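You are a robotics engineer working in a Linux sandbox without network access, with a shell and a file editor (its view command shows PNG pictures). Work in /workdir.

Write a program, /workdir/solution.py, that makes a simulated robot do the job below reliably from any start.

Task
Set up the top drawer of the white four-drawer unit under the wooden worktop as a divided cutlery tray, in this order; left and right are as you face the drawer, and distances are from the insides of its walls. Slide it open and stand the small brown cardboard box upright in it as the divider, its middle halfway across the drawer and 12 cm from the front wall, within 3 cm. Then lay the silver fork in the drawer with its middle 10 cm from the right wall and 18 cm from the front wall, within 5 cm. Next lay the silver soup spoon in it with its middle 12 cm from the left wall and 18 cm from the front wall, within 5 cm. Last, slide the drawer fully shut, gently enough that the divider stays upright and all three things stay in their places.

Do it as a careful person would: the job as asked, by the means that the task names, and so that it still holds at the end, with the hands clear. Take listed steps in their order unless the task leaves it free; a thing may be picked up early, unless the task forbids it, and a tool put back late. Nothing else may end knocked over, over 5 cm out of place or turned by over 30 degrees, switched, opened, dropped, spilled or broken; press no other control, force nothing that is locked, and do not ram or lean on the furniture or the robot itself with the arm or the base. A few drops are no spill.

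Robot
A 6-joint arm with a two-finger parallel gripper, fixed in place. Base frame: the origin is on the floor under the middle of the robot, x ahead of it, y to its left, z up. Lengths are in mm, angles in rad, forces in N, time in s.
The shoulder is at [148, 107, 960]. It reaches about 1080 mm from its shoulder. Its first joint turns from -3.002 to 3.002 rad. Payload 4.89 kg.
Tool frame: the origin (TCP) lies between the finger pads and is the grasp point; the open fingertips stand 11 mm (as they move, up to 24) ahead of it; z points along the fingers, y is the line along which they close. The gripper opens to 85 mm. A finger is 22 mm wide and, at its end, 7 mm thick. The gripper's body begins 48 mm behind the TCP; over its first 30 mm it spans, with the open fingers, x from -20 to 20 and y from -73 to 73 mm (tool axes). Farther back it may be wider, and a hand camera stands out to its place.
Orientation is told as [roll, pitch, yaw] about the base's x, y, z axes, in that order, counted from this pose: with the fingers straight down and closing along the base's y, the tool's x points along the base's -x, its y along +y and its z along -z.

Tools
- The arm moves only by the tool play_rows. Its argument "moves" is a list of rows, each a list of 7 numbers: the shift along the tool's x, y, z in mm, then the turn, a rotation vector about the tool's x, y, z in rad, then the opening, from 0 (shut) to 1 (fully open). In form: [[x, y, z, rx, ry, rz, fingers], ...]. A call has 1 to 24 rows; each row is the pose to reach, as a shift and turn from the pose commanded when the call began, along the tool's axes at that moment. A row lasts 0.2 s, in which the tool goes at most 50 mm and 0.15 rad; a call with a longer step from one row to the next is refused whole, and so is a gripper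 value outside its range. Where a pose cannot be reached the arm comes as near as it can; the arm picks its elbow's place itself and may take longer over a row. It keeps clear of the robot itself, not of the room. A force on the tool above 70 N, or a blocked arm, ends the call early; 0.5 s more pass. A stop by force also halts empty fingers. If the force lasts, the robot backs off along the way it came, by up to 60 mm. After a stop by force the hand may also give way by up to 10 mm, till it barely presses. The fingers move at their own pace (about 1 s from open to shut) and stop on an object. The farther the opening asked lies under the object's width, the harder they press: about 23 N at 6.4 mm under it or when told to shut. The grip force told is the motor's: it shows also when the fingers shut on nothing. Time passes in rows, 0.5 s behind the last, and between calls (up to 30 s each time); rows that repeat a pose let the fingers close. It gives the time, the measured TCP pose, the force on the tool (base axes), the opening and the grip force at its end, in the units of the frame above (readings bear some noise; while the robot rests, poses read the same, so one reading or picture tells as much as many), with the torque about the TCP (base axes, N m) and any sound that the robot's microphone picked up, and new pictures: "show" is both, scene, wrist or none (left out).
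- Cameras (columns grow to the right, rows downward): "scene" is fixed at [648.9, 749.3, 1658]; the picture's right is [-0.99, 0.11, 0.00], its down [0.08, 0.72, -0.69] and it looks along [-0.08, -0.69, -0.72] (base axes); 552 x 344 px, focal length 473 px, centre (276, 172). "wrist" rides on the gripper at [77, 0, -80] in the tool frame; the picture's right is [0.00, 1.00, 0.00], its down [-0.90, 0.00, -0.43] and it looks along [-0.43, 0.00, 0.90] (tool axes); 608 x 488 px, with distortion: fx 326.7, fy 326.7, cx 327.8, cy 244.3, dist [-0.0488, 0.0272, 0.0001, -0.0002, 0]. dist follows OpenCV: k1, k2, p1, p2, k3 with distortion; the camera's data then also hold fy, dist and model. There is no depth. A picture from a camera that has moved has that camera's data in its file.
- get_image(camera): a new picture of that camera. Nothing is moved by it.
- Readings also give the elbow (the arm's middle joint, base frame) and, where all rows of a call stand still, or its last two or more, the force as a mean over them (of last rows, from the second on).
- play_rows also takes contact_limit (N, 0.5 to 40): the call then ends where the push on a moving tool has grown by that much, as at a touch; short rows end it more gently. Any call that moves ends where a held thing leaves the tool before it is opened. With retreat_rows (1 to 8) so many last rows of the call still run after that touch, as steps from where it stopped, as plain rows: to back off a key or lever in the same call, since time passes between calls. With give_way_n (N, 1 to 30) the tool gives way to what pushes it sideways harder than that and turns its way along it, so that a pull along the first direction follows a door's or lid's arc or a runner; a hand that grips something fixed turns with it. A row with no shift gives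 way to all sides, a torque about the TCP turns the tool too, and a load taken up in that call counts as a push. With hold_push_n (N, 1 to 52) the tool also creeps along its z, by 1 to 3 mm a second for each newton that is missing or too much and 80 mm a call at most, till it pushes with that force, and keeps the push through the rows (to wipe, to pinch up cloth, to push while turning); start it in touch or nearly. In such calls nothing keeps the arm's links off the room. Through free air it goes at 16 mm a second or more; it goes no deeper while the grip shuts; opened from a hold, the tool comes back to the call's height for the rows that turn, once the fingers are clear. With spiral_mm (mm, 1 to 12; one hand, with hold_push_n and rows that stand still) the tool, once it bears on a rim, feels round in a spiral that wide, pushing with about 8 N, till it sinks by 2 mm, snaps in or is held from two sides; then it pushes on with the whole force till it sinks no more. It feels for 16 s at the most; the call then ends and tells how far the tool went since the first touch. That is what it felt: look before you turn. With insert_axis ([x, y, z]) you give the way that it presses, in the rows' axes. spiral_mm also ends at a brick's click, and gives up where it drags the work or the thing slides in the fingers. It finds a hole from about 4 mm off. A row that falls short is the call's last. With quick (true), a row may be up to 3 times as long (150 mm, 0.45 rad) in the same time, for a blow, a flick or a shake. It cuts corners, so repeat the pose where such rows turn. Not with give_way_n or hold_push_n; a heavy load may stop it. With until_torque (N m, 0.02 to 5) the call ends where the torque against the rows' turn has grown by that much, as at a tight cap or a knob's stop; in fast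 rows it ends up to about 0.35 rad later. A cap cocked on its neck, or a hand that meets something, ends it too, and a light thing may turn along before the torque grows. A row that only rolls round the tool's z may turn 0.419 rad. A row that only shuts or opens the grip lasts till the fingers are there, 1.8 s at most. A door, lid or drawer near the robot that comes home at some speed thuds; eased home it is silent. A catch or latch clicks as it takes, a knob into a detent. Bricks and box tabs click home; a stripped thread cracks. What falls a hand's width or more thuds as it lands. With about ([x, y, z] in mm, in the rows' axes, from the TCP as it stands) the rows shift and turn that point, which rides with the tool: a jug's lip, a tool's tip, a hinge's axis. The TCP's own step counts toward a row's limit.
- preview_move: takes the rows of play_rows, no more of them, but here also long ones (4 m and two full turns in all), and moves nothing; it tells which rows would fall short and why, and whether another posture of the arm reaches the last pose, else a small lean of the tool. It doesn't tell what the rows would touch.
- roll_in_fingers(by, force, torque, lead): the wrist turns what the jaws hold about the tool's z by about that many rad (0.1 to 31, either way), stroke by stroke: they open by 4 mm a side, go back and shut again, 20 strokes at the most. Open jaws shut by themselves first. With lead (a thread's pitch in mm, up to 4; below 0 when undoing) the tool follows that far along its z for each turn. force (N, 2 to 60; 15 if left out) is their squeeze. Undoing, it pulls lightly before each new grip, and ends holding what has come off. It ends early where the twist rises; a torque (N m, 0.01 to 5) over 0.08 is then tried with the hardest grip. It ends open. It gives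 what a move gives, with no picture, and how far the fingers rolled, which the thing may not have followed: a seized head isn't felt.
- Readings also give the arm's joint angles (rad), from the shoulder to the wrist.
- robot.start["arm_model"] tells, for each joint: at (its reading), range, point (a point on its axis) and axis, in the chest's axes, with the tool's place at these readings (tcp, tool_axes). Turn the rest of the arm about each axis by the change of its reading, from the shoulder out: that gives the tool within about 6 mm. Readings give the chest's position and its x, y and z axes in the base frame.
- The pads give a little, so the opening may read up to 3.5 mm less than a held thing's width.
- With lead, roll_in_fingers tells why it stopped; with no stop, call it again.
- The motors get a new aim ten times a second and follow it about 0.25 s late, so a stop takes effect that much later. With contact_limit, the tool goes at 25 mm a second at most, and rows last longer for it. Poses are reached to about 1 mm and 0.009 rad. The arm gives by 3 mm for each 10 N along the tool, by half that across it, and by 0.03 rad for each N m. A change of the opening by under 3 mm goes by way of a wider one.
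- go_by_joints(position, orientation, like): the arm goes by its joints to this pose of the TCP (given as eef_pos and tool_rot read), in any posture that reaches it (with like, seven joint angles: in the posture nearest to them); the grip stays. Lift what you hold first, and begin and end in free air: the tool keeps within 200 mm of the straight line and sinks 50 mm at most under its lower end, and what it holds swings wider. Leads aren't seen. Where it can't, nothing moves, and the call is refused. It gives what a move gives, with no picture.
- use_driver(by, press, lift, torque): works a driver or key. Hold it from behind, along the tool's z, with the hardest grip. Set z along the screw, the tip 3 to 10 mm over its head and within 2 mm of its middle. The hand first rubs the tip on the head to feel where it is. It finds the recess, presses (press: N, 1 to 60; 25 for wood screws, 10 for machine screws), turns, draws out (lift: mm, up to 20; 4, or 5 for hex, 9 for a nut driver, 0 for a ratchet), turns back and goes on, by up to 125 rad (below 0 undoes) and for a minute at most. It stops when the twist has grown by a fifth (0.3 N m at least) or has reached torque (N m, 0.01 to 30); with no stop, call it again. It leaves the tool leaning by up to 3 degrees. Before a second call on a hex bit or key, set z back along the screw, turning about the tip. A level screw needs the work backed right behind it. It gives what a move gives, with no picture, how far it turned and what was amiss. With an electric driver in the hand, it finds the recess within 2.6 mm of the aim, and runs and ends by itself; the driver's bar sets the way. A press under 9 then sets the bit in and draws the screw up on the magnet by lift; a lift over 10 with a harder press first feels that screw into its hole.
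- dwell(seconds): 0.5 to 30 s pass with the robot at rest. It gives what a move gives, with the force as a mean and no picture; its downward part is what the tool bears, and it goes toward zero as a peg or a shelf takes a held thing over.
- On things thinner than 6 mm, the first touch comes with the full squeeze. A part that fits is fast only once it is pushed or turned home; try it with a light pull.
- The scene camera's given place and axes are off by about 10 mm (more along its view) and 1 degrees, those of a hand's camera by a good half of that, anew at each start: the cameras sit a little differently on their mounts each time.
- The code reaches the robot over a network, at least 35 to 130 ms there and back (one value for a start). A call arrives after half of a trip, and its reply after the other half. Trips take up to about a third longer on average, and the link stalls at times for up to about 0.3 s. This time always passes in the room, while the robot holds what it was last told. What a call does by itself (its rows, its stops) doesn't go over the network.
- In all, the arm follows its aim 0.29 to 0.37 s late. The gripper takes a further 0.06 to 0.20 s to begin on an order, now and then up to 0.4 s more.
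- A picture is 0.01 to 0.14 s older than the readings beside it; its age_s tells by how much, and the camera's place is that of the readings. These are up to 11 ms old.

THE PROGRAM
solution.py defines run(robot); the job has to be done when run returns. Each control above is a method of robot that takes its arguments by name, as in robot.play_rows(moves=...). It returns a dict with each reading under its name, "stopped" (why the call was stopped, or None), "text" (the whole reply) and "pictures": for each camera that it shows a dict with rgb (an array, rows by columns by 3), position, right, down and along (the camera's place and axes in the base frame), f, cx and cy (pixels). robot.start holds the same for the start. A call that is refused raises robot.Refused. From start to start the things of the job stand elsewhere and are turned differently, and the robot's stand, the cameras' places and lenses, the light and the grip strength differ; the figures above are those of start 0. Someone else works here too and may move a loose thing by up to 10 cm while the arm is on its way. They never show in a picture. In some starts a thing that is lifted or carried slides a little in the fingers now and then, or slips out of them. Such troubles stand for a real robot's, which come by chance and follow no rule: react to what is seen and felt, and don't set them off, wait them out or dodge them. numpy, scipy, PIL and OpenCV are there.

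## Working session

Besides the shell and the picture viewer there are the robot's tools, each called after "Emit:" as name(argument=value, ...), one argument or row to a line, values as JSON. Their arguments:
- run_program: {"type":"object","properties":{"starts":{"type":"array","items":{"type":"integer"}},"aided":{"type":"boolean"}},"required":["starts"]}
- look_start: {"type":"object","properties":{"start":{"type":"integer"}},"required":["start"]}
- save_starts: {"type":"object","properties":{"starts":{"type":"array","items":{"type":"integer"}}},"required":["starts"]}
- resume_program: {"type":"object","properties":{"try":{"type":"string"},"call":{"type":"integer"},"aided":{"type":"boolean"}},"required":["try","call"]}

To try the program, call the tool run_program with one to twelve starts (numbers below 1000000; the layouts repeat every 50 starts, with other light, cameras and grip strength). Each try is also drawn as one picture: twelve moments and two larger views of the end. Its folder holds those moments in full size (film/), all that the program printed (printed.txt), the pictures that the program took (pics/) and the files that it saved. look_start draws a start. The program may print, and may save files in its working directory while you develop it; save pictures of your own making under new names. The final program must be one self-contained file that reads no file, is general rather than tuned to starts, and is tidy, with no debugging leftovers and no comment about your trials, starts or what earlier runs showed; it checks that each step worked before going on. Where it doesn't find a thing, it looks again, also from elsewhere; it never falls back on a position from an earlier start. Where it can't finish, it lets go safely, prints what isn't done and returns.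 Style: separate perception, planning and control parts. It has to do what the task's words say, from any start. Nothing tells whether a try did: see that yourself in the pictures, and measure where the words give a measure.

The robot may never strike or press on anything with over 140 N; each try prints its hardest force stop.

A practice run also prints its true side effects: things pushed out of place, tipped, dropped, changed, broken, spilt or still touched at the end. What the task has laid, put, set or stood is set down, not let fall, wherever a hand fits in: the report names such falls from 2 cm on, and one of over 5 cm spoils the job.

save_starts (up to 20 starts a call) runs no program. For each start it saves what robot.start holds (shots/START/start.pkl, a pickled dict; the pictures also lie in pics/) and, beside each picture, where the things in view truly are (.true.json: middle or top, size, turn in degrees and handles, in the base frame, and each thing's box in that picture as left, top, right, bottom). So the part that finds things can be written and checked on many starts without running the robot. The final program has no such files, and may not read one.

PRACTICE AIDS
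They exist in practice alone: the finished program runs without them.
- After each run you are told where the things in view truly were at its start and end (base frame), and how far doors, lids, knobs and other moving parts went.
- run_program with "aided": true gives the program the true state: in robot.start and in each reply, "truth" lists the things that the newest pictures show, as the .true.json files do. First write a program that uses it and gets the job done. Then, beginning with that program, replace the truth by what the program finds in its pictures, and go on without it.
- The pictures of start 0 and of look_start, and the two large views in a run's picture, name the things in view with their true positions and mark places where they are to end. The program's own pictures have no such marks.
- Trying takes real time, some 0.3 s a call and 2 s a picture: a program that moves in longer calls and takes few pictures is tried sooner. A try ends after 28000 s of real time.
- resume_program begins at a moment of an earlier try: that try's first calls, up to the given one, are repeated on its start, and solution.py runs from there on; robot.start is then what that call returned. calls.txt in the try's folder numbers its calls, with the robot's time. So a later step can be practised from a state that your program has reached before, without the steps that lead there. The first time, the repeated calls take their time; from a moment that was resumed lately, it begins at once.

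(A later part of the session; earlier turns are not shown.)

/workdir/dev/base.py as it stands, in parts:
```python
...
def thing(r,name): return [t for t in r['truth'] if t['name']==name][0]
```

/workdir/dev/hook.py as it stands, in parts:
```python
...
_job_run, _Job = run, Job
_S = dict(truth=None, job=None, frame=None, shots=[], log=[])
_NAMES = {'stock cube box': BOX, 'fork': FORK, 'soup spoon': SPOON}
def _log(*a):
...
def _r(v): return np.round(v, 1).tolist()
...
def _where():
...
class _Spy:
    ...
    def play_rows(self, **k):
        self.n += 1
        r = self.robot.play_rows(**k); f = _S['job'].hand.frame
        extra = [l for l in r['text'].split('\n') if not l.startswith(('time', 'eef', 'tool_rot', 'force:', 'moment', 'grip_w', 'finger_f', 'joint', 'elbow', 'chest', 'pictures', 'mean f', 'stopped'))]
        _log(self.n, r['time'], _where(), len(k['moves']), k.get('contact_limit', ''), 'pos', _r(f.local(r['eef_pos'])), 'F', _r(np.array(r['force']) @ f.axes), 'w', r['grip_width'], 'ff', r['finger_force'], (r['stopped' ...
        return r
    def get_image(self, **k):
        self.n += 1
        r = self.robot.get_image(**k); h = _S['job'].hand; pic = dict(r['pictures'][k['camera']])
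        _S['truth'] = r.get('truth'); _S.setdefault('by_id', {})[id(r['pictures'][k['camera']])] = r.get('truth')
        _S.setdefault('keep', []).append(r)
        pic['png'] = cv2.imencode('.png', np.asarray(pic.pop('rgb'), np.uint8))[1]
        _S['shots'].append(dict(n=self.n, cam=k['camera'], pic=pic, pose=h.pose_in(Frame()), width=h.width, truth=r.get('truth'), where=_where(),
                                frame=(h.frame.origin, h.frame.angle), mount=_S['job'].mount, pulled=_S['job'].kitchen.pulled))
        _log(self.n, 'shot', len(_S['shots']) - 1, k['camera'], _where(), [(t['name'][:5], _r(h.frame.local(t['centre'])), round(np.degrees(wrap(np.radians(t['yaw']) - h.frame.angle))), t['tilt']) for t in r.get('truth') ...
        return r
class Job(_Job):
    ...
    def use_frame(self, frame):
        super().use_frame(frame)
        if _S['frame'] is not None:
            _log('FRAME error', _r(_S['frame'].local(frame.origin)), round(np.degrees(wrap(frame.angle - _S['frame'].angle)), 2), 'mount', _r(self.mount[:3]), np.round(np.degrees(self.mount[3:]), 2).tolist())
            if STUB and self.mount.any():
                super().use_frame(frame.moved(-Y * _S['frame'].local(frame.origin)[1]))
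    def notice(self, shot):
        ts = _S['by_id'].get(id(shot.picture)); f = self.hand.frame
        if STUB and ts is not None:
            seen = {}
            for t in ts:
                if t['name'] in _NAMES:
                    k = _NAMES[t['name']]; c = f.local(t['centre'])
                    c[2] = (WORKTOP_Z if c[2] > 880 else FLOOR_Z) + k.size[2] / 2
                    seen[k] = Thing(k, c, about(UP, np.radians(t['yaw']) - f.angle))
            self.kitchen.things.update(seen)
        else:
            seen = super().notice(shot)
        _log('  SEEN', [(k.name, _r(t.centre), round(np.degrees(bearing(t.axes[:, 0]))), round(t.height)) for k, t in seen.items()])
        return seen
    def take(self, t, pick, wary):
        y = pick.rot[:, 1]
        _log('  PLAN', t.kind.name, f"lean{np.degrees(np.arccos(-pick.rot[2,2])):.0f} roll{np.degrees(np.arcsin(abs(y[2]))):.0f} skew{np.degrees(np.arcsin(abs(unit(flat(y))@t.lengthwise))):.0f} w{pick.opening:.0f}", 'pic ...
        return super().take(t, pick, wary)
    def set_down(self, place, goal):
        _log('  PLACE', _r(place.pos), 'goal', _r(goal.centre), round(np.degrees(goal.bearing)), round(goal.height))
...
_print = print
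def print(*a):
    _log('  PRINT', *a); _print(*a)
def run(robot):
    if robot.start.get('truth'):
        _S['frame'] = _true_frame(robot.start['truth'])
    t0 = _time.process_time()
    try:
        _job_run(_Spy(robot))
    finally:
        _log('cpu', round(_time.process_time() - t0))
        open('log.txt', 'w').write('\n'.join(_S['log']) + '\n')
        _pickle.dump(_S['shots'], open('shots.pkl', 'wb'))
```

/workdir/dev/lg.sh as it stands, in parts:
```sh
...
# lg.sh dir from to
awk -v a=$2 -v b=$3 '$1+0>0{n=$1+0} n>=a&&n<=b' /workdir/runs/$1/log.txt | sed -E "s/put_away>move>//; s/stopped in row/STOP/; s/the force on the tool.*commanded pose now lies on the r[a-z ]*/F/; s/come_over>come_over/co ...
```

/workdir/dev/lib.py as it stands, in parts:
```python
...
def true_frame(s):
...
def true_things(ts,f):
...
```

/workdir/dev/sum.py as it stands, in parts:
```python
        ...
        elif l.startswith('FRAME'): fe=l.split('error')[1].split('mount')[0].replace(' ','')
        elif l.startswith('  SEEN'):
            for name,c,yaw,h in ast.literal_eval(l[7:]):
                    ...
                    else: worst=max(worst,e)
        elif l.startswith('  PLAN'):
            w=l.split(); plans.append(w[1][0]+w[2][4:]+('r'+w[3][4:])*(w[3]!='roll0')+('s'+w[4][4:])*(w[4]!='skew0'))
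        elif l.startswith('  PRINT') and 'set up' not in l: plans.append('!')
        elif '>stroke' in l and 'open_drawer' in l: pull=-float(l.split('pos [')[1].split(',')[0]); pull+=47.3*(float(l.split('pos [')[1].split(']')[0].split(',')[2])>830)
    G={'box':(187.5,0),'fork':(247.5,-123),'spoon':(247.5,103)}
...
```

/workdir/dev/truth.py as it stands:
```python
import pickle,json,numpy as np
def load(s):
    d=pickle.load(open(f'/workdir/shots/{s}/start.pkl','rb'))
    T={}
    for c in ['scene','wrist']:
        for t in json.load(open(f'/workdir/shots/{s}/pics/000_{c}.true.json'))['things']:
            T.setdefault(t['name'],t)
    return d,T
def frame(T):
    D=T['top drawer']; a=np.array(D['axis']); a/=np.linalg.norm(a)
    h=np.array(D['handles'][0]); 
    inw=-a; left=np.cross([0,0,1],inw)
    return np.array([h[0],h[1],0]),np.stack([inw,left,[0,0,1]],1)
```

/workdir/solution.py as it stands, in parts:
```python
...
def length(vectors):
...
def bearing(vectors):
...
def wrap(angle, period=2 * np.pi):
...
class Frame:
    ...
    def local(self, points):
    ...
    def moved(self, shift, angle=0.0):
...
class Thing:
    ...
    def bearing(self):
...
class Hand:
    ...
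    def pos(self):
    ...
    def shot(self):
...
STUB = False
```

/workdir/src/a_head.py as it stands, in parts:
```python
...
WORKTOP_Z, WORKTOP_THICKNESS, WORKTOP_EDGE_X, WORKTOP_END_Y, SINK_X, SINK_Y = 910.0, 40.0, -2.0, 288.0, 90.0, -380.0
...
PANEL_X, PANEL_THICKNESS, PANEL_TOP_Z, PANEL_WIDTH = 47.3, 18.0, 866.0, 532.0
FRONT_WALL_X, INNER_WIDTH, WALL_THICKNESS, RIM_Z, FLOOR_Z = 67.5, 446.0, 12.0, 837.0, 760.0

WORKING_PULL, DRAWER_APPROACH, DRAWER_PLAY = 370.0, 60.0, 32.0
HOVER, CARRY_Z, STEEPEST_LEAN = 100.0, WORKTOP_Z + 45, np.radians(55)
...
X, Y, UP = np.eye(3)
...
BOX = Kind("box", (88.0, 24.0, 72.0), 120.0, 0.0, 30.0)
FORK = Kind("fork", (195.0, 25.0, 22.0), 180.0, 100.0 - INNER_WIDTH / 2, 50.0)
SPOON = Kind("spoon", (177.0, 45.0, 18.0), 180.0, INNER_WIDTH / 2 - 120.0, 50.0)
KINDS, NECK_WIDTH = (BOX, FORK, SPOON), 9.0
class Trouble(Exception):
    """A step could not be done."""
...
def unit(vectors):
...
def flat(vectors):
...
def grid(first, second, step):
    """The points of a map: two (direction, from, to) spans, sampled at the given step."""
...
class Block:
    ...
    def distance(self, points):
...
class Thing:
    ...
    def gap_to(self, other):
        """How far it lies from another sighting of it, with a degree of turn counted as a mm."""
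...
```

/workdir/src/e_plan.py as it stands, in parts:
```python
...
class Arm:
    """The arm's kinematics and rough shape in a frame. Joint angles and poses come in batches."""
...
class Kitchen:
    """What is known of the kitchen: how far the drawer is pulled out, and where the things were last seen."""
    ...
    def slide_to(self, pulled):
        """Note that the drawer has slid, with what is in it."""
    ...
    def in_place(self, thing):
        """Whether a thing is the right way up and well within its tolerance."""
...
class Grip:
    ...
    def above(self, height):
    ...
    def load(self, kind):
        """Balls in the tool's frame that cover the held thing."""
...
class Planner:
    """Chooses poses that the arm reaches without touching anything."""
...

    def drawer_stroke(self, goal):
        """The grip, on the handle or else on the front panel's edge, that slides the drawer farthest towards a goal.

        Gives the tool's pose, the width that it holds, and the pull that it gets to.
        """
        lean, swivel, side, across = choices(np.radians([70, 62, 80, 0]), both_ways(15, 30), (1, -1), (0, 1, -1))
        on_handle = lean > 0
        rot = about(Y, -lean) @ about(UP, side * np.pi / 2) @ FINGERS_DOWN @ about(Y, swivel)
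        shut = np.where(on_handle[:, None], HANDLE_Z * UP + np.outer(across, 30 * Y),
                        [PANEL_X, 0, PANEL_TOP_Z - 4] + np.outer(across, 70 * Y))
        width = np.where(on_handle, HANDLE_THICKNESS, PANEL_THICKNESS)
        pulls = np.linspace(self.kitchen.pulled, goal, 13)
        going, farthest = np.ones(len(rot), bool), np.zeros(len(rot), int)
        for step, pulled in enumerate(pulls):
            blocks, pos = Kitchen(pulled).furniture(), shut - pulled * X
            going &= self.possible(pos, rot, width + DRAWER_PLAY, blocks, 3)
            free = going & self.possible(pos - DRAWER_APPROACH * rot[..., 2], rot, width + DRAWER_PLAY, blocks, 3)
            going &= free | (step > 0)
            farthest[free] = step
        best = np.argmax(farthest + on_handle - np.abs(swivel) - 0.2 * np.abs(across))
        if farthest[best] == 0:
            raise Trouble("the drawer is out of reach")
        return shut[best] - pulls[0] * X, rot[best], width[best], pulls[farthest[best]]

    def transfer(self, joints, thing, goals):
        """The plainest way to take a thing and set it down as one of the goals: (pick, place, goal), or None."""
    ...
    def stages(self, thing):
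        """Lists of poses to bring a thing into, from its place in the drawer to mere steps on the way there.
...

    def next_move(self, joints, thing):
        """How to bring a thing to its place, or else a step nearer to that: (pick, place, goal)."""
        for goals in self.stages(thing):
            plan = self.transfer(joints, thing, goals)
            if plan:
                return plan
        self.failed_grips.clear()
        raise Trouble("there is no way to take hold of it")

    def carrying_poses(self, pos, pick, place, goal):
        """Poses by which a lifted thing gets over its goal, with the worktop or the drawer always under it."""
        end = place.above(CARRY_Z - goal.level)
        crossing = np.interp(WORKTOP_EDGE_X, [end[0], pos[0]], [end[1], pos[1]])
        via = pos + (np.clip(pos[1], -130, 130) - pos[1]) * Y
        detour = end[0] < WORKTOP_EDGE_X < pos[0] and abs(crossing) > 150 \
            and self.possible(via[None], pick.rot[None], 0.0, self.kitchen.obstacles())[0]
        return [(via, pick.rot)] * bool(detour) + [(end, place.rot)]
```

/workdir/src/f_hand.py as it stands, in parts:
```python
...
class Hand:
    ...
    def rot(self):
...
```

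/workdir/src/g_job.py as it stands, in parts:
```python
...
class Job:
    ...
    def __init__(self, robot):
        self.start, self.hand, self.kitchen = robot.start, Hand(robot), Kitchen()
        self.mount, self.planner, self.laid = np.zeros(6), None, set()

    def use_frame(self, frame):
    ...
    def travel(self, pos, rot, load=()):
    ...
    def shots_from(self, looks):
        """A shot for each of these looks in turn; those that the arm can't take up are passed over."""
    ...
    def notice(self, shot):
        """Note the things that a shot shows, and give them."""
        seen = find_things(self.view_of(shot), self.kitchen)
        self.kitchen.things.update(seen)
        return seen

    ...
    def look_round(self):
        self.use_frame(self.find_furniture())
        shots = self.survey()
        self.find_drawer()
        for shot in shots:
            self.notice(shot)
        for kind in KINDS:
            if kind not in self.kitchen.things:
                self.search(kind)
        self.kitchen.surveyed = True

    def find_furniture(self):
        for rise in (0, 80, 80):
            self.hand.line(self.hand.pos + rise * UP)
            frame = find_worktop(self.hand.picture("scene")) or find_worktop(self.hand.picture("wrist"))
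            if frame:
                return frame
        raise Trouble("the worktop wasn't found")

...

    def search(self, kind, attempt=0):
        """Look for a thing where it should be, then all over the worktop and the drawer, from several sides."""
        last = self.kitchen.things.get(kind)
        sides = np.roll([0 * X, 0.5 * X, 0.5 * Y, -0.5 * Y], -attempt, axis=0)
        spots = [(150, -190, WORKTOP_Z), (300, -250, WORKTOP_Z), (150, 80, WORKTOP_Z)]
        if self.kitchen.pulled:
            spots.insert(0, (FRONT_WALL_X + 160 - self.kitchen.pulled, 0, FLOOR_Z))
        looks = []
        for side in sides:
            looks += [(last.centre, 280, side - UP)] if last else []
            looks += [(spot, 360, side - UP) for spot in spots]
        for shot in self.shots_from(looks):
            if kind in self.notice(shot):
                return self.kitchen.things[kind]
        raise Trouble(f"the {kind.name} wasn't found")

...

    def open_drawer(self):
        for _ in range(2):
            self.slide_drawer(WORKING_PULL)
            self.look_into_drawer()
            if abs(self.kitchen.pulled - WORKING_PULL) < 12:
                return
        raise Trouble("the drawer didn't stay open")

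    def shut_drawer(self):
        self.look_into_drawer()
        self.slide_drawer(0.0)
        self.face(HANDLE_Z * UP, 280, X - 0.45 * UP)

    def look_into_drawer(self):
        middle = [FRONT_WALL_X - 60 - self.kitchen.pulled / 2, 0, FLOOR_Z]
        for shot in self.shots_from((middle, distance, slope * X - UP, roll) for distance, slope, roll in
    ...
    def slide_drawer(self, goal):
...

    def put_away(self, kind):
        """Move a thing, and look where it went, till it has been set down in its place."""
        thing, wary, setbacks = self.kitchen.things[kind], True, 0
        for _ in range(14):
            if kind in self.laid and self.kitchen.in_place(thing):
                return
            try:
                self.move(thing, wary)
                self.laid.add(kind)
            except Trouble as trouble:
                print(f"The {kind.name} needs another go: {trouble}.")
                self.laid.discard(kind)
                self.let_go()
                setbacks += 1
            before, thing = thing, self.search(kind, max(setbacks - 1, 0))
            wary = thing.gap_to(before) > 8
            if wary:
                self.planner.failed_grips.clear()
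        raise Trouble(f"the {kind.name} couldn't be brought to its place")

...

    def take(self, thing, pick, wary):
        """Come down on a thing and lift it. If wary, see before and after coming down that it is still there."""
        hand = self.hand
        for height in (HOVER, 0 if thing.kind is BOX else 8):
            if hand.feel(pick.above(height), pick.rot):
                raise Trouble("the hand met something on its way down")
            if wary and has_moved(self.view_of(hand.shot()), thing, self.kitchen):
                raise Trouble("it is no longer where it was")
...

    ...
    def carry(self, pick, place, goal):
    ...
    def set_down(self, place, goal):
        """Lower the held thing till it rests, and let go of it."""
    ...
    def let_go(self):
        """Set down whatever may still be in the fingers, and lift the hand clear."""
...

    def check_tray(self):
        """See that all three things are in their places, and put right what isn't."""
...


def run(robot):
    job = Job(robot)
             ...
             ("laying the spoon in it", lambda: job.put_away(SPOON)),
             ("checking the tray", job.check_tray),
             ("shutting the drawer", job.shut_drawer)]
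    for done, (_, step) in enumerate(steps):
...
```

Emit:
run_program(
  starts=[5,6,9,10,11,13,15,17,18,19,21,22],
  aided=true,
)

```text
start 5: the program ran to its end; ended at 307 s after 118 calls; force stops 0; side effects: none; picture: runs/013_start5/film.png
truly, at the start (base frame, mm): top drawer middle [997.0, -159.0, 778.0], slid to 0.0 (shut 0.0, open 475.0); stock cube box middle [860.0, -329.0, 946.0], turned -90.0 degrees; fork middle [819.0, -173.0, 921.0], turned -30.0 degrees; soup spoon middle [984.0, -400.0, 919.0], turned 80.0 degrees
truly, at the end (base frame, mm): top drawer middle [997.0, -159.0, 778.0], slid to 0.0 (shut 0.0, open 475.0)
truly, parts that move: top drawer slides from 0 (shut) to 475 (open) mm: 0 at the start, 0 to 368.5 on the way, 0 at the end; kettle switch turns from 0 (shut) to 14 (open) degrees: 0 at the start, 0 to 0 on the way, 0 at the end; kettle lid turns from 0 (shut) to 82 (open) degrees: -0 at the start, -0 to -0 on the way, -0 at the end; second drawer slides from 0 (shut) to 475 (open) mm: 0 at the start, 0 to 0 on the way, 0 at the end; third drawer slides from 0 (shut) to 475 (open) mm: 0 at the start, 0 to 0 on the way, 0 at the end
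The cutlery tray is set up and the drawer is shut.

start 6: the program ran to its end; ended at 288 s after 104 calls; force stops 0; side effects: none; picture: runs/013_start6/film.png
truly, at the start (base frame, mm): top drawer middle [946.0, -464.0, 778.0], slid to 0.0 (shut 0.0, open 475.0); stock cube box middle [828.0, -511.0, 946.0], turned -135.0 degrees; fork middle [810.0, -399.0, 921.0], turned 37.0 degrees; soup spoon middle [826.0, -698.0, 919.0], turned -176.0 degrees
truly, at the end (base frame, mm): top drawer middle [946.0, -464.0, 778.0], slid to -0.0 (shut 0.0, open 475.0)
truly, parts that move: top drawer slides from 0 (shut) to 475 (open) mm: 0 at the start, 0 to 370.9 on the way, -0 at the end; kettle switch turns from 0 (shut) to 14 (open) degrees: 0 at the start, 0 to 0 on the way, 0 at the end; second drawer slides from 0 (shut) to 475 (open) mm: 0 at the start, 0 to 0 on the way, 0 at the end; third drawer slides from 0 (shut) to 475 (open) mm: 0 at the start, 0 to 0 on the way, 0 at the end; tap spout turns from 0 (shut) to 60 (open) degrees: 0 at the start, 0 to 0 on the way, 0 at the end
The cutlery tray is set up and the drawer is shut.

start 9: the program ran to its end; ended at 251 s after 91 calls; force stops 0; side effects: none; picture: runs/013_start9/film.png
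truly, at the start (base frame, mm): top drawer middle [1047.0, 291.0, 778.0], slid to 0.0 (shut 0.0, open 475.0); stock cube box middle [898.0, 176.0, 946.0], turned -90.0 degrees; fork middle [1012.0, 267.0, 921.0], turned -78.0 degrees; soup spoon middle [1073.0, -9.0, 919.0], turned -139.0 degrees
truly, at the end (base frame, mm): top drawer middle [1047.0, 291.0, 778.0], slid to -0.0 (shut 0.0, open 475.0)
truly, parts that move: top drawer slides from 0 (shut) to 475 (open) mm: 0 at the start, 0 to 368.5 on the way, -0 at the end; kettle switch turns from 0 (shut) to 14 (open) degrees: 0 at the start, 0 to 0 on the way, 0 at the end; second drawer slides from 0 (shut) to 475 (open) mm: 0 at the start, 0 to 0 on the way, 0 at the end; third drawer slides from 0 (shut) to 475 (open) mm: 0 at the start, 0 to 0 on the way, 0 at the end; tap spout turns from 0 (shut) to 60 (open) degrees: 0 at the start, 0 to 0 on the way, 0 at the end
The cutlery tray is set up and the drawer is shut.

start 10: the program ran to its end; ended at 275 s after 103 calls; force stops 0; side effects: none; picture: runs/013_start10/film.png
truly, at the start (base frame, mm): top drawer middle [1097.0, -59.0, 778.0], slid to 0.0 (shut 0.0, open 475.0); stock cube box middle [987.0, -228.0, 946.0], turned -90.0 degrees; fork middle [925.0, -93.0, 921.0], turned -152.0 degrees; soup spoon middle [917.0, -356.0, 919.0], turned -23.0 degrees
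truly, at the end (base frame, mm): top drawer middle [1097.0, -59.0, 778.0], slid to 0.0 (shut 0.0, open 475.0)
truly, parts that move: top drawer slides from 0 (shut) to 475 (open) mm: 0 at the start, 0 to 368.1 on the way, 0 at the end; kettle switch turns from 0 (shut) to 14 (open) degrees: 0 at the start, 0 to 0 on the way, 0 at the end; second drawer slides from 0 (shut) to 475 (open) mm: 0 at the start, 0 to 0 on the way, 0 at the end; third drawer slides from 0 (shut) to 475 (open) mm: 0 at the start, 0 to 0 on the way, 0 at the end
The fork needs another go: it is no longer where it was.
The cutlery tray is set up and the drawer is shut.

start 11: the program ran to its end; ended at 254 s after 91 calls; force stops 0; side effects: none; picture: runs/013_start11/film.png
truly, at the start (base frame, mm): top drawer middle [390.0, -947.0, 778.0], slid to 0.0 (shut 0.0, open 475.0); stock cube box middle [191.0, -805.0, 946.0], turned 180.0 degrees; fork middle [386.0, -869.0, 921.0], turned -163.0 degrees; soup spoon middle [203.0, -925.0, 919.0], turned 122.0 degrees
truly, at the end (base frame, mm): top drawer middle [390.0, -947.0, 778.0], slid to 0.0 (shut 0.0, open 475.0)
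truly, parts that move: top drawer slides from 0 (shut) to 475 (open) mm: 0 at the start, 0 to 370.7 on the way, 0 at the end; kettle switch turns from 0 (shut) to 14 (open) degrees: 0 at the start, 0 to 0 on the way, 0 at the end; second drawer slides from 0 (shut) to 475 (open) mm: 0 at the start, 0 to 0 on the way, 0 at the end; third drawer slides from 0 (shut) to 475 (open) mm: 0 at the start, 0 to 0 on the way, 0 at the end
The cutlery tray is set up and the drawer is shut.

start 13: the program ran to its end; ended at 308 s after 114 calls; force stops 0; side effects: none; picture: runs/013_start13/film.png
truly, at the start (base frame, mm): top drawer middle [805.0, -676.0, 778.0], slid to 0.0 (shut 0.0, open 475.0); stock cube box middle [669.0, -740.0, 946.0], turned -135.0 degrees; fork middle [684.0, -626.0, 921.0], turned -135.0 degrees; soup spoon middle [431.0, -747.0, 919.0], turned -148.0 degrees
truly, at the end (base frame, mm): top drawer middle [805.0, -676.0, 778.0], slid to 0.0 (shut 0.0, open 475.0)
truly, parts that move: top drawer slides from 0 (shut) to 475 (open) mm: 0 at the start, 0 to 366.3 on the way, 0 at the end; kettle switch turns from 0 (shut) to 14 (open) degrees: 0 at the start, 0 to 0 on the way, 0 at the end; kettle lid turns from 0 (shut) to 82 (open) degrees: -0 at the start, -0 to -0 on the way, -0 at the end; second drawer slides from 0 (shut) to 475 (open) mm: 0 at the start, 0 to 0 on the way, 0 at the end; third drawer slides from 0 (shut) to 475 (open) mm: 0 at the start, 0 to 0 on the way, 0 at the end
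The box needs another go: it isn't properly in the fingers.
The cutlery tray is set up and the drawer is shut.

start 15: the program ran to its end; ended at 301 s after 110 calls; force stops 0; side effects: none; picture: runs/013_start15/film.png
truly, at the start (base frame, mm): top drawer middle [747.0, 691.0, 778.0], slid to 0.0 (shut 0.0, open 475.0); stock cube box middle [649.0, 526.0, 946.0], turned -90.0 degrees; fork middle [640.0, 680.0, 921.0], turned -68.0 degrees; soup spoon middle [841.0, 393.0, 919.0], turned 28.0 degrees
truly, at the end (base frame, mm): top drawer middle [747.0, 691.0, 778.0], slid to -0.0 (shut 0.0, open 475.0)
truly, parts that move: top drawer slides from 0 (shut) to 475 (open) mm: 0 at the start, 0 to 370.8 on the way, -0 at the end; kettle switch turns from 0 (shut) to 14 (open) degrees: 0 at the start, 0 to 0 on the way, 0 at the end; kettle lid turns from 0 (shut) to 82 (open) degrees: -0 at the start, -0 to -0 on the way, -0 at the end; second drawer slides from 0 (shut) to 475 (open) mm: 0 at the start, 0 to 0 on the way, 0 at the end; third drawer slides from 0 (shut) to 475 (open) mm: 0 at the start, 0 to 0 on the way, 0 at the end
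The fork needs another go: it isn't properly in the fingers.
The cutlery tray is set up and the drawer is shut.

start 17: the program ran to its end; ended at 244 s after 89 calls; force stops 0; side effects: none; picture: runs/013_start17/film.png
truly, at the start (base frame, mm): top drawer middle [946.0, -605.0, 778.0], slid to 0.0 (shut 0.0, open 475.0); stock cube box middle [682.0, -646.0, 946.0], turned -135.0 degrees; fork middle [786.0, -523.0, 921.0], turned -38.0 degrees; soup spoon middle [790.0, -726.0, 919.0], turned 129.0 degrees
truly, at the end (base frame, mm): top drawer middle [946.0, -605.0, 778.0], slid to -0.0 (shut 0.0, open 475.0)
truly, parts that move: top drawer slides from 0 (shut) to 475 (open) mm: 0 at the start, 0 to 370.6 on the way, -0 at the end; kettle switch turns from 0 (shut) to 14 (open) degrees: 0 at the start, 0 to 0 on the way, 0 at the end; kettle lid turns from 0 (shut) to 82 (open) degrees: -0 at the start, -0 to -0 on the way, -0 at the end; second drawer slides from 0 (shut) to 475 (open) mm: 0 at the start, 0 to 0 on the way, 0 at the end; third drawer slides from 0 (shut) to 475 (open) mm: 0 at the start, 0 to 0 on the way, 0 at the end
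The cutlery tray is set up and the drawer is shut.

start 18: the program ran to its end; ended at 276 s after 104 calls; force stops 0; side effects: none; picture: runs/013_start18/film.png
truly, at the start (base frame, mm): top drawer middle [1017.0, -322.0, 778.0], slid to 0.0 (shut 0.0, open 475.0); stock cube box middle [845.0, -372.0, 946.0], turned -135.0 degrees; fork middle [849.0, -230.0, 921.0], turned -176.0 degrees; soup spoon middle [904.0, -549.0, 919.0], turned -48.0 degrees
truly, at the end (base frame, mm): top drawer middle [1017.0, -322.0, 778.0], slid to 0.0 (shut 0.0, open 475.0)
truly, parts that move: top drawer slides from 0 (shut) to 475 (open) mm: 0 at the start, 0 to 370.2 on the way, 0 at the end; kettle switch turns from 0 (shut) to 14 (open) degrees: 0 at the start, 0 to 0 on the way, 0 at the end; second drawer slides from 0 (shut) to 475 (open) mm: 0 at the start, 0 to 0 on the way, 0 at the end; third drawer slides from 0 (shut) to 475 (open) mm: 0 at the start, 0 to 0 on the way, 0 at the end
The box needs another go: it isn't properly in the fingers.
The cutlery tray is set up and the drawer is shut.

start 19: the program ran to its end; ended at 241 s after 90 calls; force stops 0; side effects: none; picture: runs/013_start19/film.png
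truly, at the start (base frame, mm): top drawer middle [997.0, 241.0, 778.0], slid to 0.0 (shut 0.0, open 475.0); stock cube box middle [851.0, 23.0, 946.0], turned -90.0 degrees; fork middle [912.0, 217.0, 921.0], turned -71.0 degrees; soup spoon middle [1009.0, -99.0, 919.0], turned -176.0 degrees
truly, at the end (base frame, mm): top drawer middle [997.0, 241.0, 778.0], slid to -0.0 (shut 0.0, open 475.0)
truly, parts that move: top drawer slides from 0 (shut) to 475 (open) mm: 0 at the start, 0 to 369.4 on the way, -0 at the end; kettle switch turns from 0 (shut) to 14 (open) degrees: 0 at the start, 0 to 0 on the way, 0 at the end; second drawer slides from 0 (shut) to 475 (open) mm: 0 at the start, 0 to 0 on the way, 0 at the end; third drawer slides from 0 (shut) to 475 (open) mm: 0 at the start, 0 to 0 on the way, 0 at the end; tap spout turns from 0 (shut) to 60 (open) degrees: 0 at the start, 0 to 0 on the way, 0 at the end
The cutlery tray is set up and the drawer is shut.

start 21: the program ran to its end; ended at 254 s after 98 calls; force stops 0; side effects: none; picture: runs/013_start21/film.png
truly, at the start (base frame, mm): top drawer middle [997.0, 141.0, 778.0], slid to 0.0 (shut 0.0, open 475.0); stock cube box middle [872.0, -19.0, 946.0], turned -90.0 degrees; fork middle [913.0, 101.0, 921.0], turned 148.0 degrees; soup spoon middle [1069.0, -115.0, 919.0], turned -53.0 degrees
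truly, at the end (base frame, mm): top drawer middle [997.0, 141.0, 778.0], slid to 0.0 (shut 0.0, open 475.0)
truly, parts that move: top drawer slides from 0 (shut) to 475 (open) mm: 0 at the start, 0 to 365.2 on the way, 0 at the end; kettle switch turns from 0 (shut) to 14 (open) degrees: 0 at the start, 0 to 0 on the way, 0 at the end; kettle lid turns from 0 (shut) to 82 (open) degrees: -0 at the start, -0 to -0 on the way, -0 at the end; second drawer slides from 0 (shut) to 475 (open) mm: 0 at the start, 0 to 0 on the way, 0 at the end; third drawer slides from 0 (shut) to 475 (open) mm: 0 at the start, 0 to 0 on the way, 0 at the end
The cutlery tray is set up and the drawer is shut.

start 22: the program ran to its end; ended at 260 s after 95 calls; force stops 0; side effects: none; picture: runs/013_start22/film.png
truly, at the start (base frame, mm): top drawer middle [897.0, 541.0, 778.0], slid to 0.0 (shut 0.0, open 475.0); stock cube box middle [753.0, 389.0, 946.0], turned -90.0 degrees; fork middle [824.0, 535.0, 921.0], turned -42.0 degrees; soup spoon middle [1012.0, 293.0, 919.0], turned -42.0 degrees
truly, at the end (base frame, mm): top drawer middle [897.0, 541.0, 778.0], slid to 0.0 (shut 0.0, open 475.0)
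truly, parts that move: top drawer slides from 0 (shut) to 475 (open) mm: 0 at the start, 0 to 369.4 on the way, 0 at the end; kettle switch turns from 0 (shut) to 14 (open) degrees: 0 at the start, 0 to 0 on the way, 0 at the end; second drawer slides from 0 (shut) to 475 (open) mm: 0 at the start, 0 to 0 on the way, 0 at the end; third drawer slides from 0 (shut) to 475 (open) mm: 0 at the start, 0 to 0 on the way, 0 at the end
The cutlery tray is set up and the drawer is shut.
```

```bash
cd /workdir; python dev/sum.py 013; for s in 13 15 18; do echo == $s; grep -n -B7 -A8 "needs another" runs/013_start$s/log.txt | sed -E "s/^[0-9]+[-:]//; s/put_away>move>//; s/stopped in row/STOP/; s/[][(),']//g" | cut -c1-150; done
```

```text
013_5 [0.5,0.1,0.0]0.06 sh23 cpu52 b10 f0 s49s24 s0 | b(2,0,795,t0) f(3,0,770,t0) s(1,-2,769,t17) | e6
013_6 [-0.1,-1.0,0.0]0.19 sh23 cpu51 b20r20 f0 s44s12 s0 | b(-0,0,795,t0) f(-1,-0,770,t0) s(-2,0,769,t17) | e5 box@5:37mm,1d fork@5:37mm,1d fork@5:37mm,1d box@5:35mm,0d spoon@5:37mm,1d fork@5:38mm,0d
013_9 [1.3,-1.1,0.0]0.13 sh20 cpu45 b10 f30s48 s30s12 | b(-1,-0,795,t0) f(-2,-1,770,t0) s(-1,-1,769,t17) | e6 spoon@5:12mm,0d fork@5:10mm,1d box@5:11mm,0d fork@5:10mm,1d spoon@5:10mm,0d spoon@5:11mm,1d box@5:11mm,0d
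013_10 [0.9,-0.7,0.0]-0.05 sh22 cpu53 b20r20 f10 ! f20 s20 | b(-0,1,795,t0) f(-1,-0,770,t0) s(-2,1,769,t4) | e7
013_11 [0.6,-0.9,0.0]0.14 sh20 cpu49 b0 f30s24 s20 | b(-2,-1,795,t0) f(-2,1,770,t0) s(-1,-1,769,t0) | e5 spoon@5:10mm,0d box@5:11mm,0d fork@5:11mm,1d fork@5:10mm,0d box@5:11mm,0d fork@5:10mm,1d spoon@5:11mm,1d box@5:11mm,0d spoon@5:11mm,0d fork@5:12mm,0d fork@15:11mm,0d
013_13 [1.2,-1.2,0.0]0.17 sh23 cpu54 b20r20 ! b0 f20s12 s0 | b(1,-0,795,t0) f(1,0,770,t0) s(2,0,769,t0) | e4 box@5:10mm,1d fork@5:10mm,1d fork@5:10mm,0d box@5:11mm,0d fork@5:12mm,1d spoon@5:23mm,0d box@5:11mm,0d fork@5:10mm,0d spoon@5:10mm,0d
013_15 [1.0,-0.6,0.0]-0.07 sh24 cpu58 b0 f20 ! f0 s10 | b(3,0,795,t0) f(3,0,770,t0) s(-1,0,769,t0) | e4 box@5:24mm,0d fork@5:24mm,0d fork@5:25mm,0d box@5:24mm,1d
013_17 [0.6,-0.3,0.0]0.03 sh20 cpu50 b10r10 f10 s30 | b(1,0,795,t0) f(-1,0,770,t0) s(-1,1,769,t0) | e5 spoon@5:42mm,0d fork@5:41mm,1d box@5:41mm,0d fork@5:43mm,0d spoon@5:42mm,1d spoon@5:41mm,1d fork@5:43mm,0d
013_18 [1.1,-1.0,0.0]0.23 sh24 cpu56 b10r10 ! b0 f0 s30 | b(1,-1,795,t0) f(-4,-1,770,t0) s(1,-1,769,t0) | e7
013_19 [0.3,0.2,0.0]0.02 sh20 cpu49 b0 f20s12 s20 | b(-0,-0,795,t0) f(-0,1,770,t0) s(1,-0,769,t0) | e5 fork@5:29mm,0d fork@5:28mm,1d fork@5:31mm,0d box@5:30mm,1d fork@5:33mm,0d spoon@5:30mm,0d
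013_21 [1.1,-0.5,0.0]0.08 sh20 cpu50 b0 f0 s30s24 | b(0,-0,795,t0) f(2,-0,770,t0) s(-2,-6,769,t17) | e5 spoon@5:43mm,1d fork@5:43mm,1d fork@5:40mm,1d box@5:41mm,0d fork@5:42mm,1d spoon@5:42mm,1d fork@5:41mm,1d box@5:41mm,0d
013_22 [1.1,-0.9,0.0]0.08 sh21 cpu52 b0 f30s24 s30s24 | b(-2,0,795,t0) f(-2,0,770,t0) s(-4,-8,769,t17) | e6
== 13
32 shot 8 wrist take>take stock 192.8 -140.1 946.0 -90 0 fork 123.1 -48.7 921.0 -90 0 soup  29.0 -312.9 919.0 -103 0
33 98.0 take>take 1  pos 192.7 -138.0 956.2 F 0.4 -0.4 0.3 w 23.7 ff 45.4  
34 99.8 take>take 5  pos 184.1 -138.0 1001.6 F -0.4 0.5 -1.3 w 23.7 ff 44.3  
35 104.4 carry>travel 19  pos -178.7 1.3 1002.6 F -0.6 -0.4 -1.1 w 23.7 ff 45.1  
  PLACE -179.2 0.0 806.0 goal -179.2 0.0 796.0 180 72
36 109.9 set_down>set_down 24 3.0 pos -179.4 -1.1 884.7 F -0.4 -0.9 0.1 w 20.3 ff 1.3  
37 111.0 set_down>set_down 14 3.0 pos -179.5 -0.2 882.3 F 0.1 0.6 -0.6 w 0.0 ff 32.2 STOP 2: the held thing left the tool; the commanded pose is now t
  PRINT The box needs another go: it isnt properly in the fingers.
38 112.4 put_away>let_go 1  pos -179.5 -0.2 882.3 F -0.1 0.0 0.0 w 24.0 ff 0.0  
39 115.7 put_away>let_go 13 8 pos -179.1 -0.5 942.9 F 0.4 0.3 0.4 w 24.0 ff 0.1  
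40 117.7 put_away>search>shots_from>face>travel 4  pos -147.6 -0.9 970.7 F 0.5 -0.5 -0.4 w 85.2 ff 0.1  
41 shot 9 wrist put_away>search>shots_from stock -181.5 -0.4 795.0 180 0 fork 123.1 -48.7 921.0 -90 0 soup  29.0 -312.9 919.0 -103 0
  SEEN box -182.1 -1.6 796.0 0 72
42 122.4 travel 4  pos -181.8 -1.8 906.3 F 0.4 -0.1 -0.4 w 58.0 ff 0.0  
  PLAN box lean0 roll0 skew0 w58 pick -182.1 -1.6 806.0 wary True
43 123.4 take>take 1 3.0 pos -182.1 -1.4 905.6 F -0.1 0.3 0.1 w 58.0 ff 0.1  
== 15
48 140.2 take>take 1  pos 138.7 -9.9 937.6 F -0.2 -0.0 -0.6 w 43.6 ff 0.0  
49 141.7 take>take 1  pos 138.7 -9.9 937.5 F -0.0 0.5 -0.7 w 8.0 ff 25.9  
50 143.4 take>take 5  pos 141.3 -17.4 981.8 F -0.2 -0.1 0.3 w 7.7 ff 26.1  
51 146.7 carry>travel 13  pos -122.6 -123.3 979.5 F -0.6 -0.3 -0.7 w 7.7 ff 25.3  
  PLACE -120.9 -123.0 786.3 goal -122.5 -123.0 771.0 0 22
52 152.2 set_down>set_down 24 3.0 pos -120.6 -122.8 860.9 F -0.0 0.3 -0.8 w 7.7 ff 25.6  
53 155.9 set_down>set_down 13 3.0 pos -120.7 -122.9 796.9 F 0.3 0.6 0.7 w 0.0 ff 21.2 STOP 13: the force on the tool changed by as much as was asked; 
  PRINT The fork needs another go: it isnt properly in the fingers.
54 157.3 put_away>let_go 1  pos -120.6 -122.8 796.9 F -0.4 -0.6 -0.3 w 24.2 ff 0.1  
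55 160.7 put_away>let_go 13 8 pos -109.9 -124.2 856.8 F 0.9 0.2 0.1 w 24.2 ff 0.1  
56 162.3 put_away>search>shots_from>face>travel 3  pos -90.9 -122.0 946.9 F -0.5 -0.0 -1.4 w 85.2 ff 0.1  
57 shot 13 wrist put_away>search>shots_from stock -182.0 0.4 795.0 0 0 fork -123.9 -122.5 770.0 -1 0 soup  338.4 -296.9 919.0 28 0
  SEEN box -181.7 0.4 796.0 0 72 fork -123.4 -122.0 771.0 -1 22
58 168.7 travel 4  pos -124.2 -122.3 884.2 F -0.7 -0.4 0.9 w 42.8 ff 0.2  
  PLAN fork lean0 roll0 skew0 w43 pick -123.4 -122.0 784.0 wary True
59 169.6 take>take 1 3.0 pos -122.9 -122.0 884.1 F -0.4 0.2 0.5 w 42.8 ff 0.1  
== 18
25 77.7 take>take 1 3.0 pos 150.8 -156.4 1056.2 F 0.1 0.7 0.4 w 65.3 ff 0.0  
26 shot 7 wrist take>take stock 157.4 -155.9 946.0 -90 0 fork 60.2 -52.3 921.0 -131 0 soup  323.9 -240.0 919.0 -3 0
27 82.9 take>take 21 3.0 pos 158.8 -155.4 955.7 F -0.2 -0.4 0.0 w 65.3 ff 0.1  
28 shot 8 wrist take>take stock 157.4 -155.9 946.0 -90 0 fork 60.2 -52.3 921.0 -131 0 soup  323.9 -240.0 919.0 -3 0
29 84.9 take>take 1  pos 158.8 -155.4 956.1 F -0.2 -0.1 0.9 w 23.5 ff 41.8  
30 86.5 take>take 5  pos 155.0 -156.0 1001.1 F -0.4 -0.8 -1.2 w 23.5 ff 41.8  
31 90.8 carry>travel 18  pos -183.5 -0.9 1002.3 F -0.6 -0.1 0.4 w 0.4 ff 33.6  heard: thud
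  PRINT The box needs another go: it isnt properly in the fingers.
32 92.1 put_away>let_go 1  pos -183.4 -0.8 1002.5 F 1.5 0.6 -0.1 w 24.8 ff 0.1  
33 95.4 put_away>let_go 13 8 pos -183.0 -0.2 1061.8 F -0.1 0.6 -0.3 w 24.8 ff 0.1  
34 98.5 put_away>search>shots_from>face>travel 10  pos 126.7 -142.8 1118.0 F 0.7 -1.1 0.1 w 85.3 ff 0.1  
35 shot 9 wrist put_away>search>shots_from stock -134.1 -6.9 795.0 -11 0 fork 60.2 -52.3 921.0 -131 0 soup  323.9 -240.0 919.0 -3 0
  SEEN fork 63.9 -49.6 921.0 -130 22 spoon 324.0 -237.7 919.0 -2 18
36 105.2 put_away>search>shots_from>face>travel 11  pos -174.1 -3.6 1015.7 F 0.5 -0.2 -0.1 w 85.3 ff 0.0  
37 shot 10 wrist put_away>search>shots_from stock -134.1 -6.9 795.0 -11 0 fork 60.2 -52.3 921.0 -131 0 soup  323.9 -240.0 919.0 -3 0
  SEEN box -135.0 -5.1 796.0 -12 72
```

```bash
cd /workdir && python - <<'E'
s=open('src/g_job.py').read()

s=s.replace('''        self.mount, self.planner, self.laid = np.zeros(6), None, set()
''','''        self.mount, self.planner = np.zeros(6), None
        self.laid, self.setbacks, self.confirmed = (), 0, None
''')

i=s.index("        for shot in shots:\n            self.notice(shot)"); j=s.index("    def find_furniture")
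s=s[:i]+'''        seen = {kind for shot in shots for kind in self.notice(shot)}
        self.find([kind for kind in KINDS if kind not in seen])
        self.kitchen.surveyed = True

'''+s[j:]

i=s.index("    def search(self"); j=s.index("    def shut_drawer")
s=s[:i]+'''    def find(self, kinds):
        """See these things afresh. One that isn't found may lie far back in the drawer, so that is pulled out more."""
        missing = list(kinds)
        while missing:
            seen = self.search(missing[0])
            if not seen and self.kitchen.pulled:
                self.shift_drawer()
                seen = self.search(missing[0])
            if not seen:
                raise Trouble(f"the {missing[0].name} wasn't found")
            missing = [kind for kind in missing if kind not in seen]

    def search(self, kind):
        """Look for a thing where it should be, then over the drawer and the worktop, from one side after another.

        Gives all that the first picture with it shows, or None.
        """
        last, looks = self.kitchen.things.get(kind), []
        spots = [(150, -190, WORKTOP_Z), (300, -250, WORKTOP_Z), (150, 80, WORKTOP_Z)]
        if self.kitchen.pulled:
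            spots.insert(0, (FRONT_WALL_X + 190 - self.kitchen.pulled, 0, FLOOR_Z))
        for side in np.roll([0 * X, 0.5 * X, 0.5 * Y, -0.5 * Y], -max(self.setbacks - 1, 0), axis=0):
            looks += [(last.centre, 280, side - UP)] if last else []
            looks += [(spot, 360, side - UP) for spot in spots]
        return next((seen for seen in map(self.notice, self.shots_from(looks)) if kind in seen), None)

    # The drawer

    def open_drawer(self, goal=WORKING_PULL):
        for _ in range(2):
            self.slide_drawer(goal)
            self.look_into_drawer()
            if abs(self.kitchen.pulled - goal) < 12:
                return
        raise Trouble("the drawer didn't stay open")

    def shift_drawer(self):
        """Pull the drawer out as far as there is room, or else bring it back from there."""
        farthest = self.planner.longest_pull()
        self.open_drawer(farthest if self.kitchen.pulled < farthest - 20 else WORKING_PULL)

'''+s[j:]

i=s.index("    def put_away(self"); j=s.index("    def take(self")
s=s[:i]+'''    def put_away(self, last):
        """Work on the first thing that is astray, till all up to this one have been set down in their places."""
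        things, self.setbacks = self.kitchen.things, 0
        for _ in range(16):
            astray = [kind for kind in KINDS[:KINDS.index(last) + 1]
                      if kind not in self.laid or not self.kitchen.in_place(things[kind])]
            if not astray:
                return
            self.have_a_go(things[astray[0]])
        raise Trouble(f"the {astray[0].name} couldn't be brought to its place")

    def have_a_go(self, thing):
        """Move a thing, then look where it went and whether those before it are still in their places."""
        kind = thing.kind
        self.laid = KINDS[:KINDS.index(kind)]
        try:
            self.move(thing)
            self.laid += (kind,)
        except Trouble as trouble:
            print(f"The {kind.name} needs another go: {trouble}.")
            self.setbacks += 1
            self.let_go()
        self.find([kind, *self.laid])
        self.confirmed = kind if self.kitchen.things[kind].gap_to(thing) < 8 else None
        if not self.confirmed:
            self.planner.failed_grips.clear()

    def move(self, thing):
        plan = self.planner.next_move(self.hand.joints, thing)
        if plan is None:
            self.planner.failed_grips.clear()
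            self.shift_drawer()
            raise Trouble("there was no way to take hold of it")
        pick, place, goal = plan
        self.planner.failed_grips.append(pick)
        self.hand.opening = pick.opening
        self.travel(pick.above(HOVER), pick.rot)
        self.take(thing, pick, wary=self.confirmed is not thing.kind)
        self.carry(pick, place, goal)
        self.set_down(place, goal)

'''+s[j:]
i=s.index("    def check_tray(self"); j=s.index("def run(robot)")
s=s[:i].rstrip()+'\n\n\n'+s[j:]
s=s.replace('''             ("checking the tray", job.check_tray),\n''','')
open('src/g_job.py','w').write(s)

s=open('src/e_plan.py').read()
i=s.index("    def next_move("); j=s.index("    def carrying_poses")
s=s[:i]+'''    def next_move(self, joints, thing):
        """How to bring a thing to its place, or else a step nearer to that: (pick, place, goal), or None."""
        return next(filter(None, (self.transfer(joints, thing, goals) for goals in self.stages(thing))), None)

'''+s[j:]
s=s.replace('''    def drawer_stroke(self, goal):''','''    def longest_pull(self):
        """How far the drawer can come out and stay clear of the robot's stand."""
        front = grid((Y, -PANEL_WIDTH / 2, PANEL_WIDTH / 2 + 1), (UP, 720, PANEL_TOP_Z), 19.0)
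        pulls = np.arange(FULL_PULL, WORKING_PULL, -10)
        return next((pulled for pulled in pulls
                     if min(block.distance(front - pulled * X).min() for block in self.arm.stand) > 20), WORKING_PULL)

    def drawer_stroke(self, goal):''')
open('src/e_plan.py','w').write(s)
s=open('src/a_head.py').read()
s=s.replace("WORKING_PULL, DRAWER_APPROACH, DRAWER_PLAY = 370.0, 60.0, 32.0","WORKING_PULL, FULL_PULL, DRAWER_APPROACH, DRAWER_PLAY = 370.0, 460.0, 60.0, 32.0")
open('src/a_head.py','w').write(s)
E
cat > dev/p1.py <<'E'
from lib import *
def desc(g,t):
    y=g.rot[:,1]; return f"l{np.degrees(np.arccos(min(1,-g.rot[2,2]))):.0f}r{np.degrees(np.arcsin(abs(y[2]))):.0f}s{np.degrees(np.arcsin(abs(unit(flat(y))@t.lengthwise))):.0f}".replace('r0','').replace('s0','')
for s in (map(int,sys.argv[1:]) if sys.argv[1:] else range(50)):
    d,T=truth.load(s); f=true_frame(s); K=Kitchen(0,true_things(T.values(),f),True); P=Planner(Arm(d,f),K)
    out=[]; t0=time.time(); far=P.longest_pull()
    try:
        for goal in (WORKING_PULL,far,WORKING_PULL,0):
            for n in range(5):
                if abs(K.pulled-goal)<8: break
                _,_,w,p=P.drawer_stroke(goal); K.slide_to(p); out.append(f"{'H' if w<15 else 'P'}{p:.0f}")
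            if goal==WORKING_PULL and len(out)<4 and not any('[' in o for o in out):
                for k in (BOX,FORK,SPOON):
                    if k not in K.things: out.append('?'); continue
                    for n in range(4):
                        t=K.things[k]; r=P.next_move(P.arm.rest,t)
                        if r is None: out.append(f'{k.name} FAIL'); break
                        out.append(f"[{k.name[0]} {desc(r[0],t)}]"); K.things[k]=r[2]
                        if K.in_place(r[2]): break
    except Trouble as e: out.append(f'TROUBLE {e} far={far}')
    print(s,''.join(out),flush=True)
E
cd dev; export OMP_NUM_THREADS=1 OPENBLAS_NUM_THREADS=1 && (timeout 560 python p1.py $(seq 0 24) > /tmp/a.txt & timeout 560 python p1.py $(seq 25 49) > /tmp/b.txt; wait); cat /tmp/a.txt /tmp/b.txt
```

```text
0 H370[b l0][f l10][s l20]H460H370H0
1 H370[b l0][f l0][s l0]H460H370H0
2 H308P370[b l0][f l0][s l10]P123H0
3 H370[b l0][f l30s12][s l30]H460H370H0
4 H370[b l10r10][f l20][s l20]H460H370H0
5 H308P370[b l10][f l0][s l49s24][s l0]P460P370P123H0
6 H370[b l20r20][f l0][s l44s12][s l0]H460H370H0
7 H216P370[b l0][f l20][s l30]P445P450TROUBLE the drawer is out of reach far=460.0
8 H370[b l22r20][f l49s36][f l30][s l20]H460H370H0
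9 H370[b l10][f l30s48][s l30s12]H460H370H0
10 H278P370[b l20r20][f l10][s l20]P460P370P123H0
11 H370[b l0][f l30s24][s l20]H460H370H0
12 H370[b l20r20][f l49s60][f l20][s l10]H460H370H0
13 H278P370[b l20r20][f l20s12][s l0]P460P370P123H0
14 H370[b l30r30][f l20][s l30s12]H460H370H0
15 H370[b l0][f l20][s l10]H460H370H0
16 H185P370[b l22r20][f l0][s l10]P460P370P123H0
17 H370[b l10r10][f l10][s l30]H460H370H0
18 H370[b l10][f l0][s l30]H460H370H0
19 H370[b l0][f l20s12][s l20]H460H370H0
20 H370[b l30r30][f l30][s l30]H460H370H0
21 H247P370[b l0][f l0][s l30s24]P460P370P123H0
22 H370[b l0][f l30s24][s l30s24]H460H370H0
23 H370[b l0][f l0][s l30s48]H440H370H0
24 H370[b l0][f l20][s l20s48]H460H370H0
25 H308P370[b l0][f l0][s l10]P123H0
26 H370[b l0][f l0][s l20]H460H370H0
27 H216P370[b l0][f l0][s l49s24][s l0]P430P370P123H0
28 H216P370[b l0][f l10][s l30]P445P451TROUBLE the drawer is out of reach far=460.0
29 H370[b l0][f l0][s l0]H460H370H0
30 H370[b l10r10][f l30s48][s l44s48][s l30]H460H370H0
31 H370[b l0][f l30s48][s l30]H460H370H0
32 H370[b l20r20][f l20][s l20]H460H370H0
33 H370[b l10][f l10][s l20]H460H370H0
34 H370[b l0][f l10][s l20]H460H370H0
35 H370[b l20r20][f l20][s l30s60]H460H370H0
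36 H216P370[b l0][f l30s24][s l10]P460P370P123H0
37 H370[b l0][f l0][s l0]H460H370H0
38 H247P370[b l0][f l0][s l0]P460P370P123H0
39 H370[b l0][f l0][s l20]H410H370H0
40 H370[b l0][f l0][s l30s48]H410H370H0
41 H370[b l0][f l0][s l20s12]P460P370H0
42 H370[b l0][f l0][s l30s24]H460H370H0
43 H370[b l0][f l0][s l49s36][s l0]H460H370H0
44 H370[b l0][f l0][s l30s12]H440H370H0
45 H308P370[b l0][f l0][s l30]P123H0
46 H370[b l0][f l20][s l30]H460H370H0
47 H154P370[b l0][f l0][s l30]P415TROUBLE the drawer is out of reach far=460.0
48 H308P370[b l0][f l0][s l30s24]P400P370P123H0
49 H370[b l10][f l30][s l49s60][s l10]H460H370H0
```

```bash
cd /workdir && python - <<'E'
s=open('src/g_job.py').read()
i=s.index("    def open_drawer(self"); j=s.index("    def shut_drawer")
s=s[:i]+'''    def open_drawer(self):
        for _ in range(2):
            self.slide_drawer(WORKING_PULL)
            self.look_into_drawer()
            if abs(self.kitchen.pulled - WORKING_PULL) < 12:
                return
        raise Trouble("the drawer didn't stay open")

    def shift_drawer(self):
        """Pull the drawer out as far as it can be, or else bring it back from there."""
        with suppress(Trouble):
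            self.slide_drawer(self.planner.longest_pull() if self.kitchen.pulled < WORKING_PULL + 15 else WORKING_PULL)
        self.look_into_drawer()

'''+s[j:]
open('src/g_job.py','w').write(s)

s=open('dev/hook.py').read()
s=s.replace('''        r = self.robot.play_rows(**k); f = _S['job'].hand.frame
''','''        f = _S['job'].hand.frame; h = _S['job'].hand
        if MODE == 'drop' and 'carry' in _where() and _S['kind'] in _S['drops'] and h.pos[0] > 0:
            xs = [(h.pos + h.rot @ m[:3])[0] for m in k['moves']]
            at = [i for i, x in enumerate(xs) if x < _S['drops'][_S['kind']]]
            if at:
                mv = [list(m) for m in k['moves']][:at[0] + 4]
                for m in mv[at[0]:]: m[6] = (h.width + 14) / 85
                _log('  DROP', _S['kind'].name, round(_S['drops'].pop(_S['kind'])))
                self.robot.play_rows(moves=mv); h.reading = self.robot.play_rows(moves=[[0.] * 7])
                raise Trouble('dropped')
        r = self.robot.play_rows(**k)
''')
s=s.replace("            if STUB and self.mount.any():\n                super().use_frame(frame.moved(-Y * _S['frame'].local(frame.origin)[1]))\n","")
i=s.index("        if STUB and ts is not None"); j=s.index("        return seen")
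s=s[:i]+'''        seen = super().notice(shot)
        _log('  SEEN', [(k.name, _r(t.centre), round(np.degrees(bearing(t.axes[:, 0]))), round(t.height)) for k, t in seen.items()])
        for t in ts or []:
            e = seen.get(_NAMES.get(t['name']))
            if e:
                _log('  ERR', e.kind.name, _S['index'][id(shot.picture)], round(length(f.local(t['centre']) - e.centre)),
                     round(abs(np.degrees(wrap(np.radians(t['yaw']) - f.angle - bearing(e.axes[:, 0]), np.pi * (1 + (e.kind is not BOX)))))), t['tilt'], round(np.degrees(np.arccos(np.clip(e.axes[2, 2], -1, 1)))))
'''+s[j:]
s=s.replace("        _S.setdefault('keep', []).append(r)\n","        _S.setdefault('keep', []).append(r); _S.setdefault('index', {})[id(r['pictures'][k['camera']])] = len(_S['shots'])\n")
s=s.replace("        y = pick.rot[:, 1]\n","        y = pick.rot[:, 1]; _S['kind'] = t.kind\n").replace("np.arccos(-pick.rot[2,2])","np.arccos(min(1,-pick.rot[2,2]))")
s=s.replace('''    t0 = _time.process_time()
    try:
        _job_run(_Spy(robot))
''','''    t0 = _time.process_time()
    rs = np.random.RandomState(int(robot.start['pictures']['scene']['position'][0] * 100) % 100000)
    _S['drops'] = {k: rs.uniform(-50, 90) for k in KINDS}
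    try:
        _job_run(_Spy(robot))
        if MODE == 'reopen':
            job = _S['job']; job.open_drawer(); job.find(KINDS)
''')
s=s.replace("    _log('  PRINT', *a); _print(*a)","    _log('  PRINT', *a)\n    if 'another go' not in a[0]: _print(*a)")
open('dev/hook.py','w').write(s)

s=open('dev/sum.py').read()
i=s.index("        elif l.startswith('  SEEN')"); j=s.index("        elif l.startswith('  PLAN')")
s=s[:i]+'''        elif l.startswith('  ERR'):
            _,name,n,e,a,tt,te=l.split(); e,a,tt,te=map(int,(e,a,tt,te))
            if e>9 or (a>8 and tt<30) or (abs(tt-te)>30 and name=='box'): bad.append(f'{name[0]}@{n}:{e}mm,{a}d,t{tt}/{te}')
            else: worst=max(worst,e)
        elif l.startswith('  DROP'): plans.append('D'+l.split()[2])
        elif 'shift_drawer>look' in l and 'shot ' not in l: plans.append('SHIFT')
'''+s[j:]
s=s.replace("'open_drawer' in l: pull","'shut_drawer' not in l: pull")
open('dev/sum.py','w').write(s)
E
cat > build.sh <<'E'
#!/bin/bash
# ./build.sh dev | drop | reopen | final
cd /workdir
cat src/[a-z]_*.py > solution.py
[ $1 = final ] || (cat dev/hook.py; echo "MODE = '$1'") >> solution.py
python -m py_compile solution.py && wc -l solution.py
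E
./build.sh drop
```

```text
1497 solution.py
```

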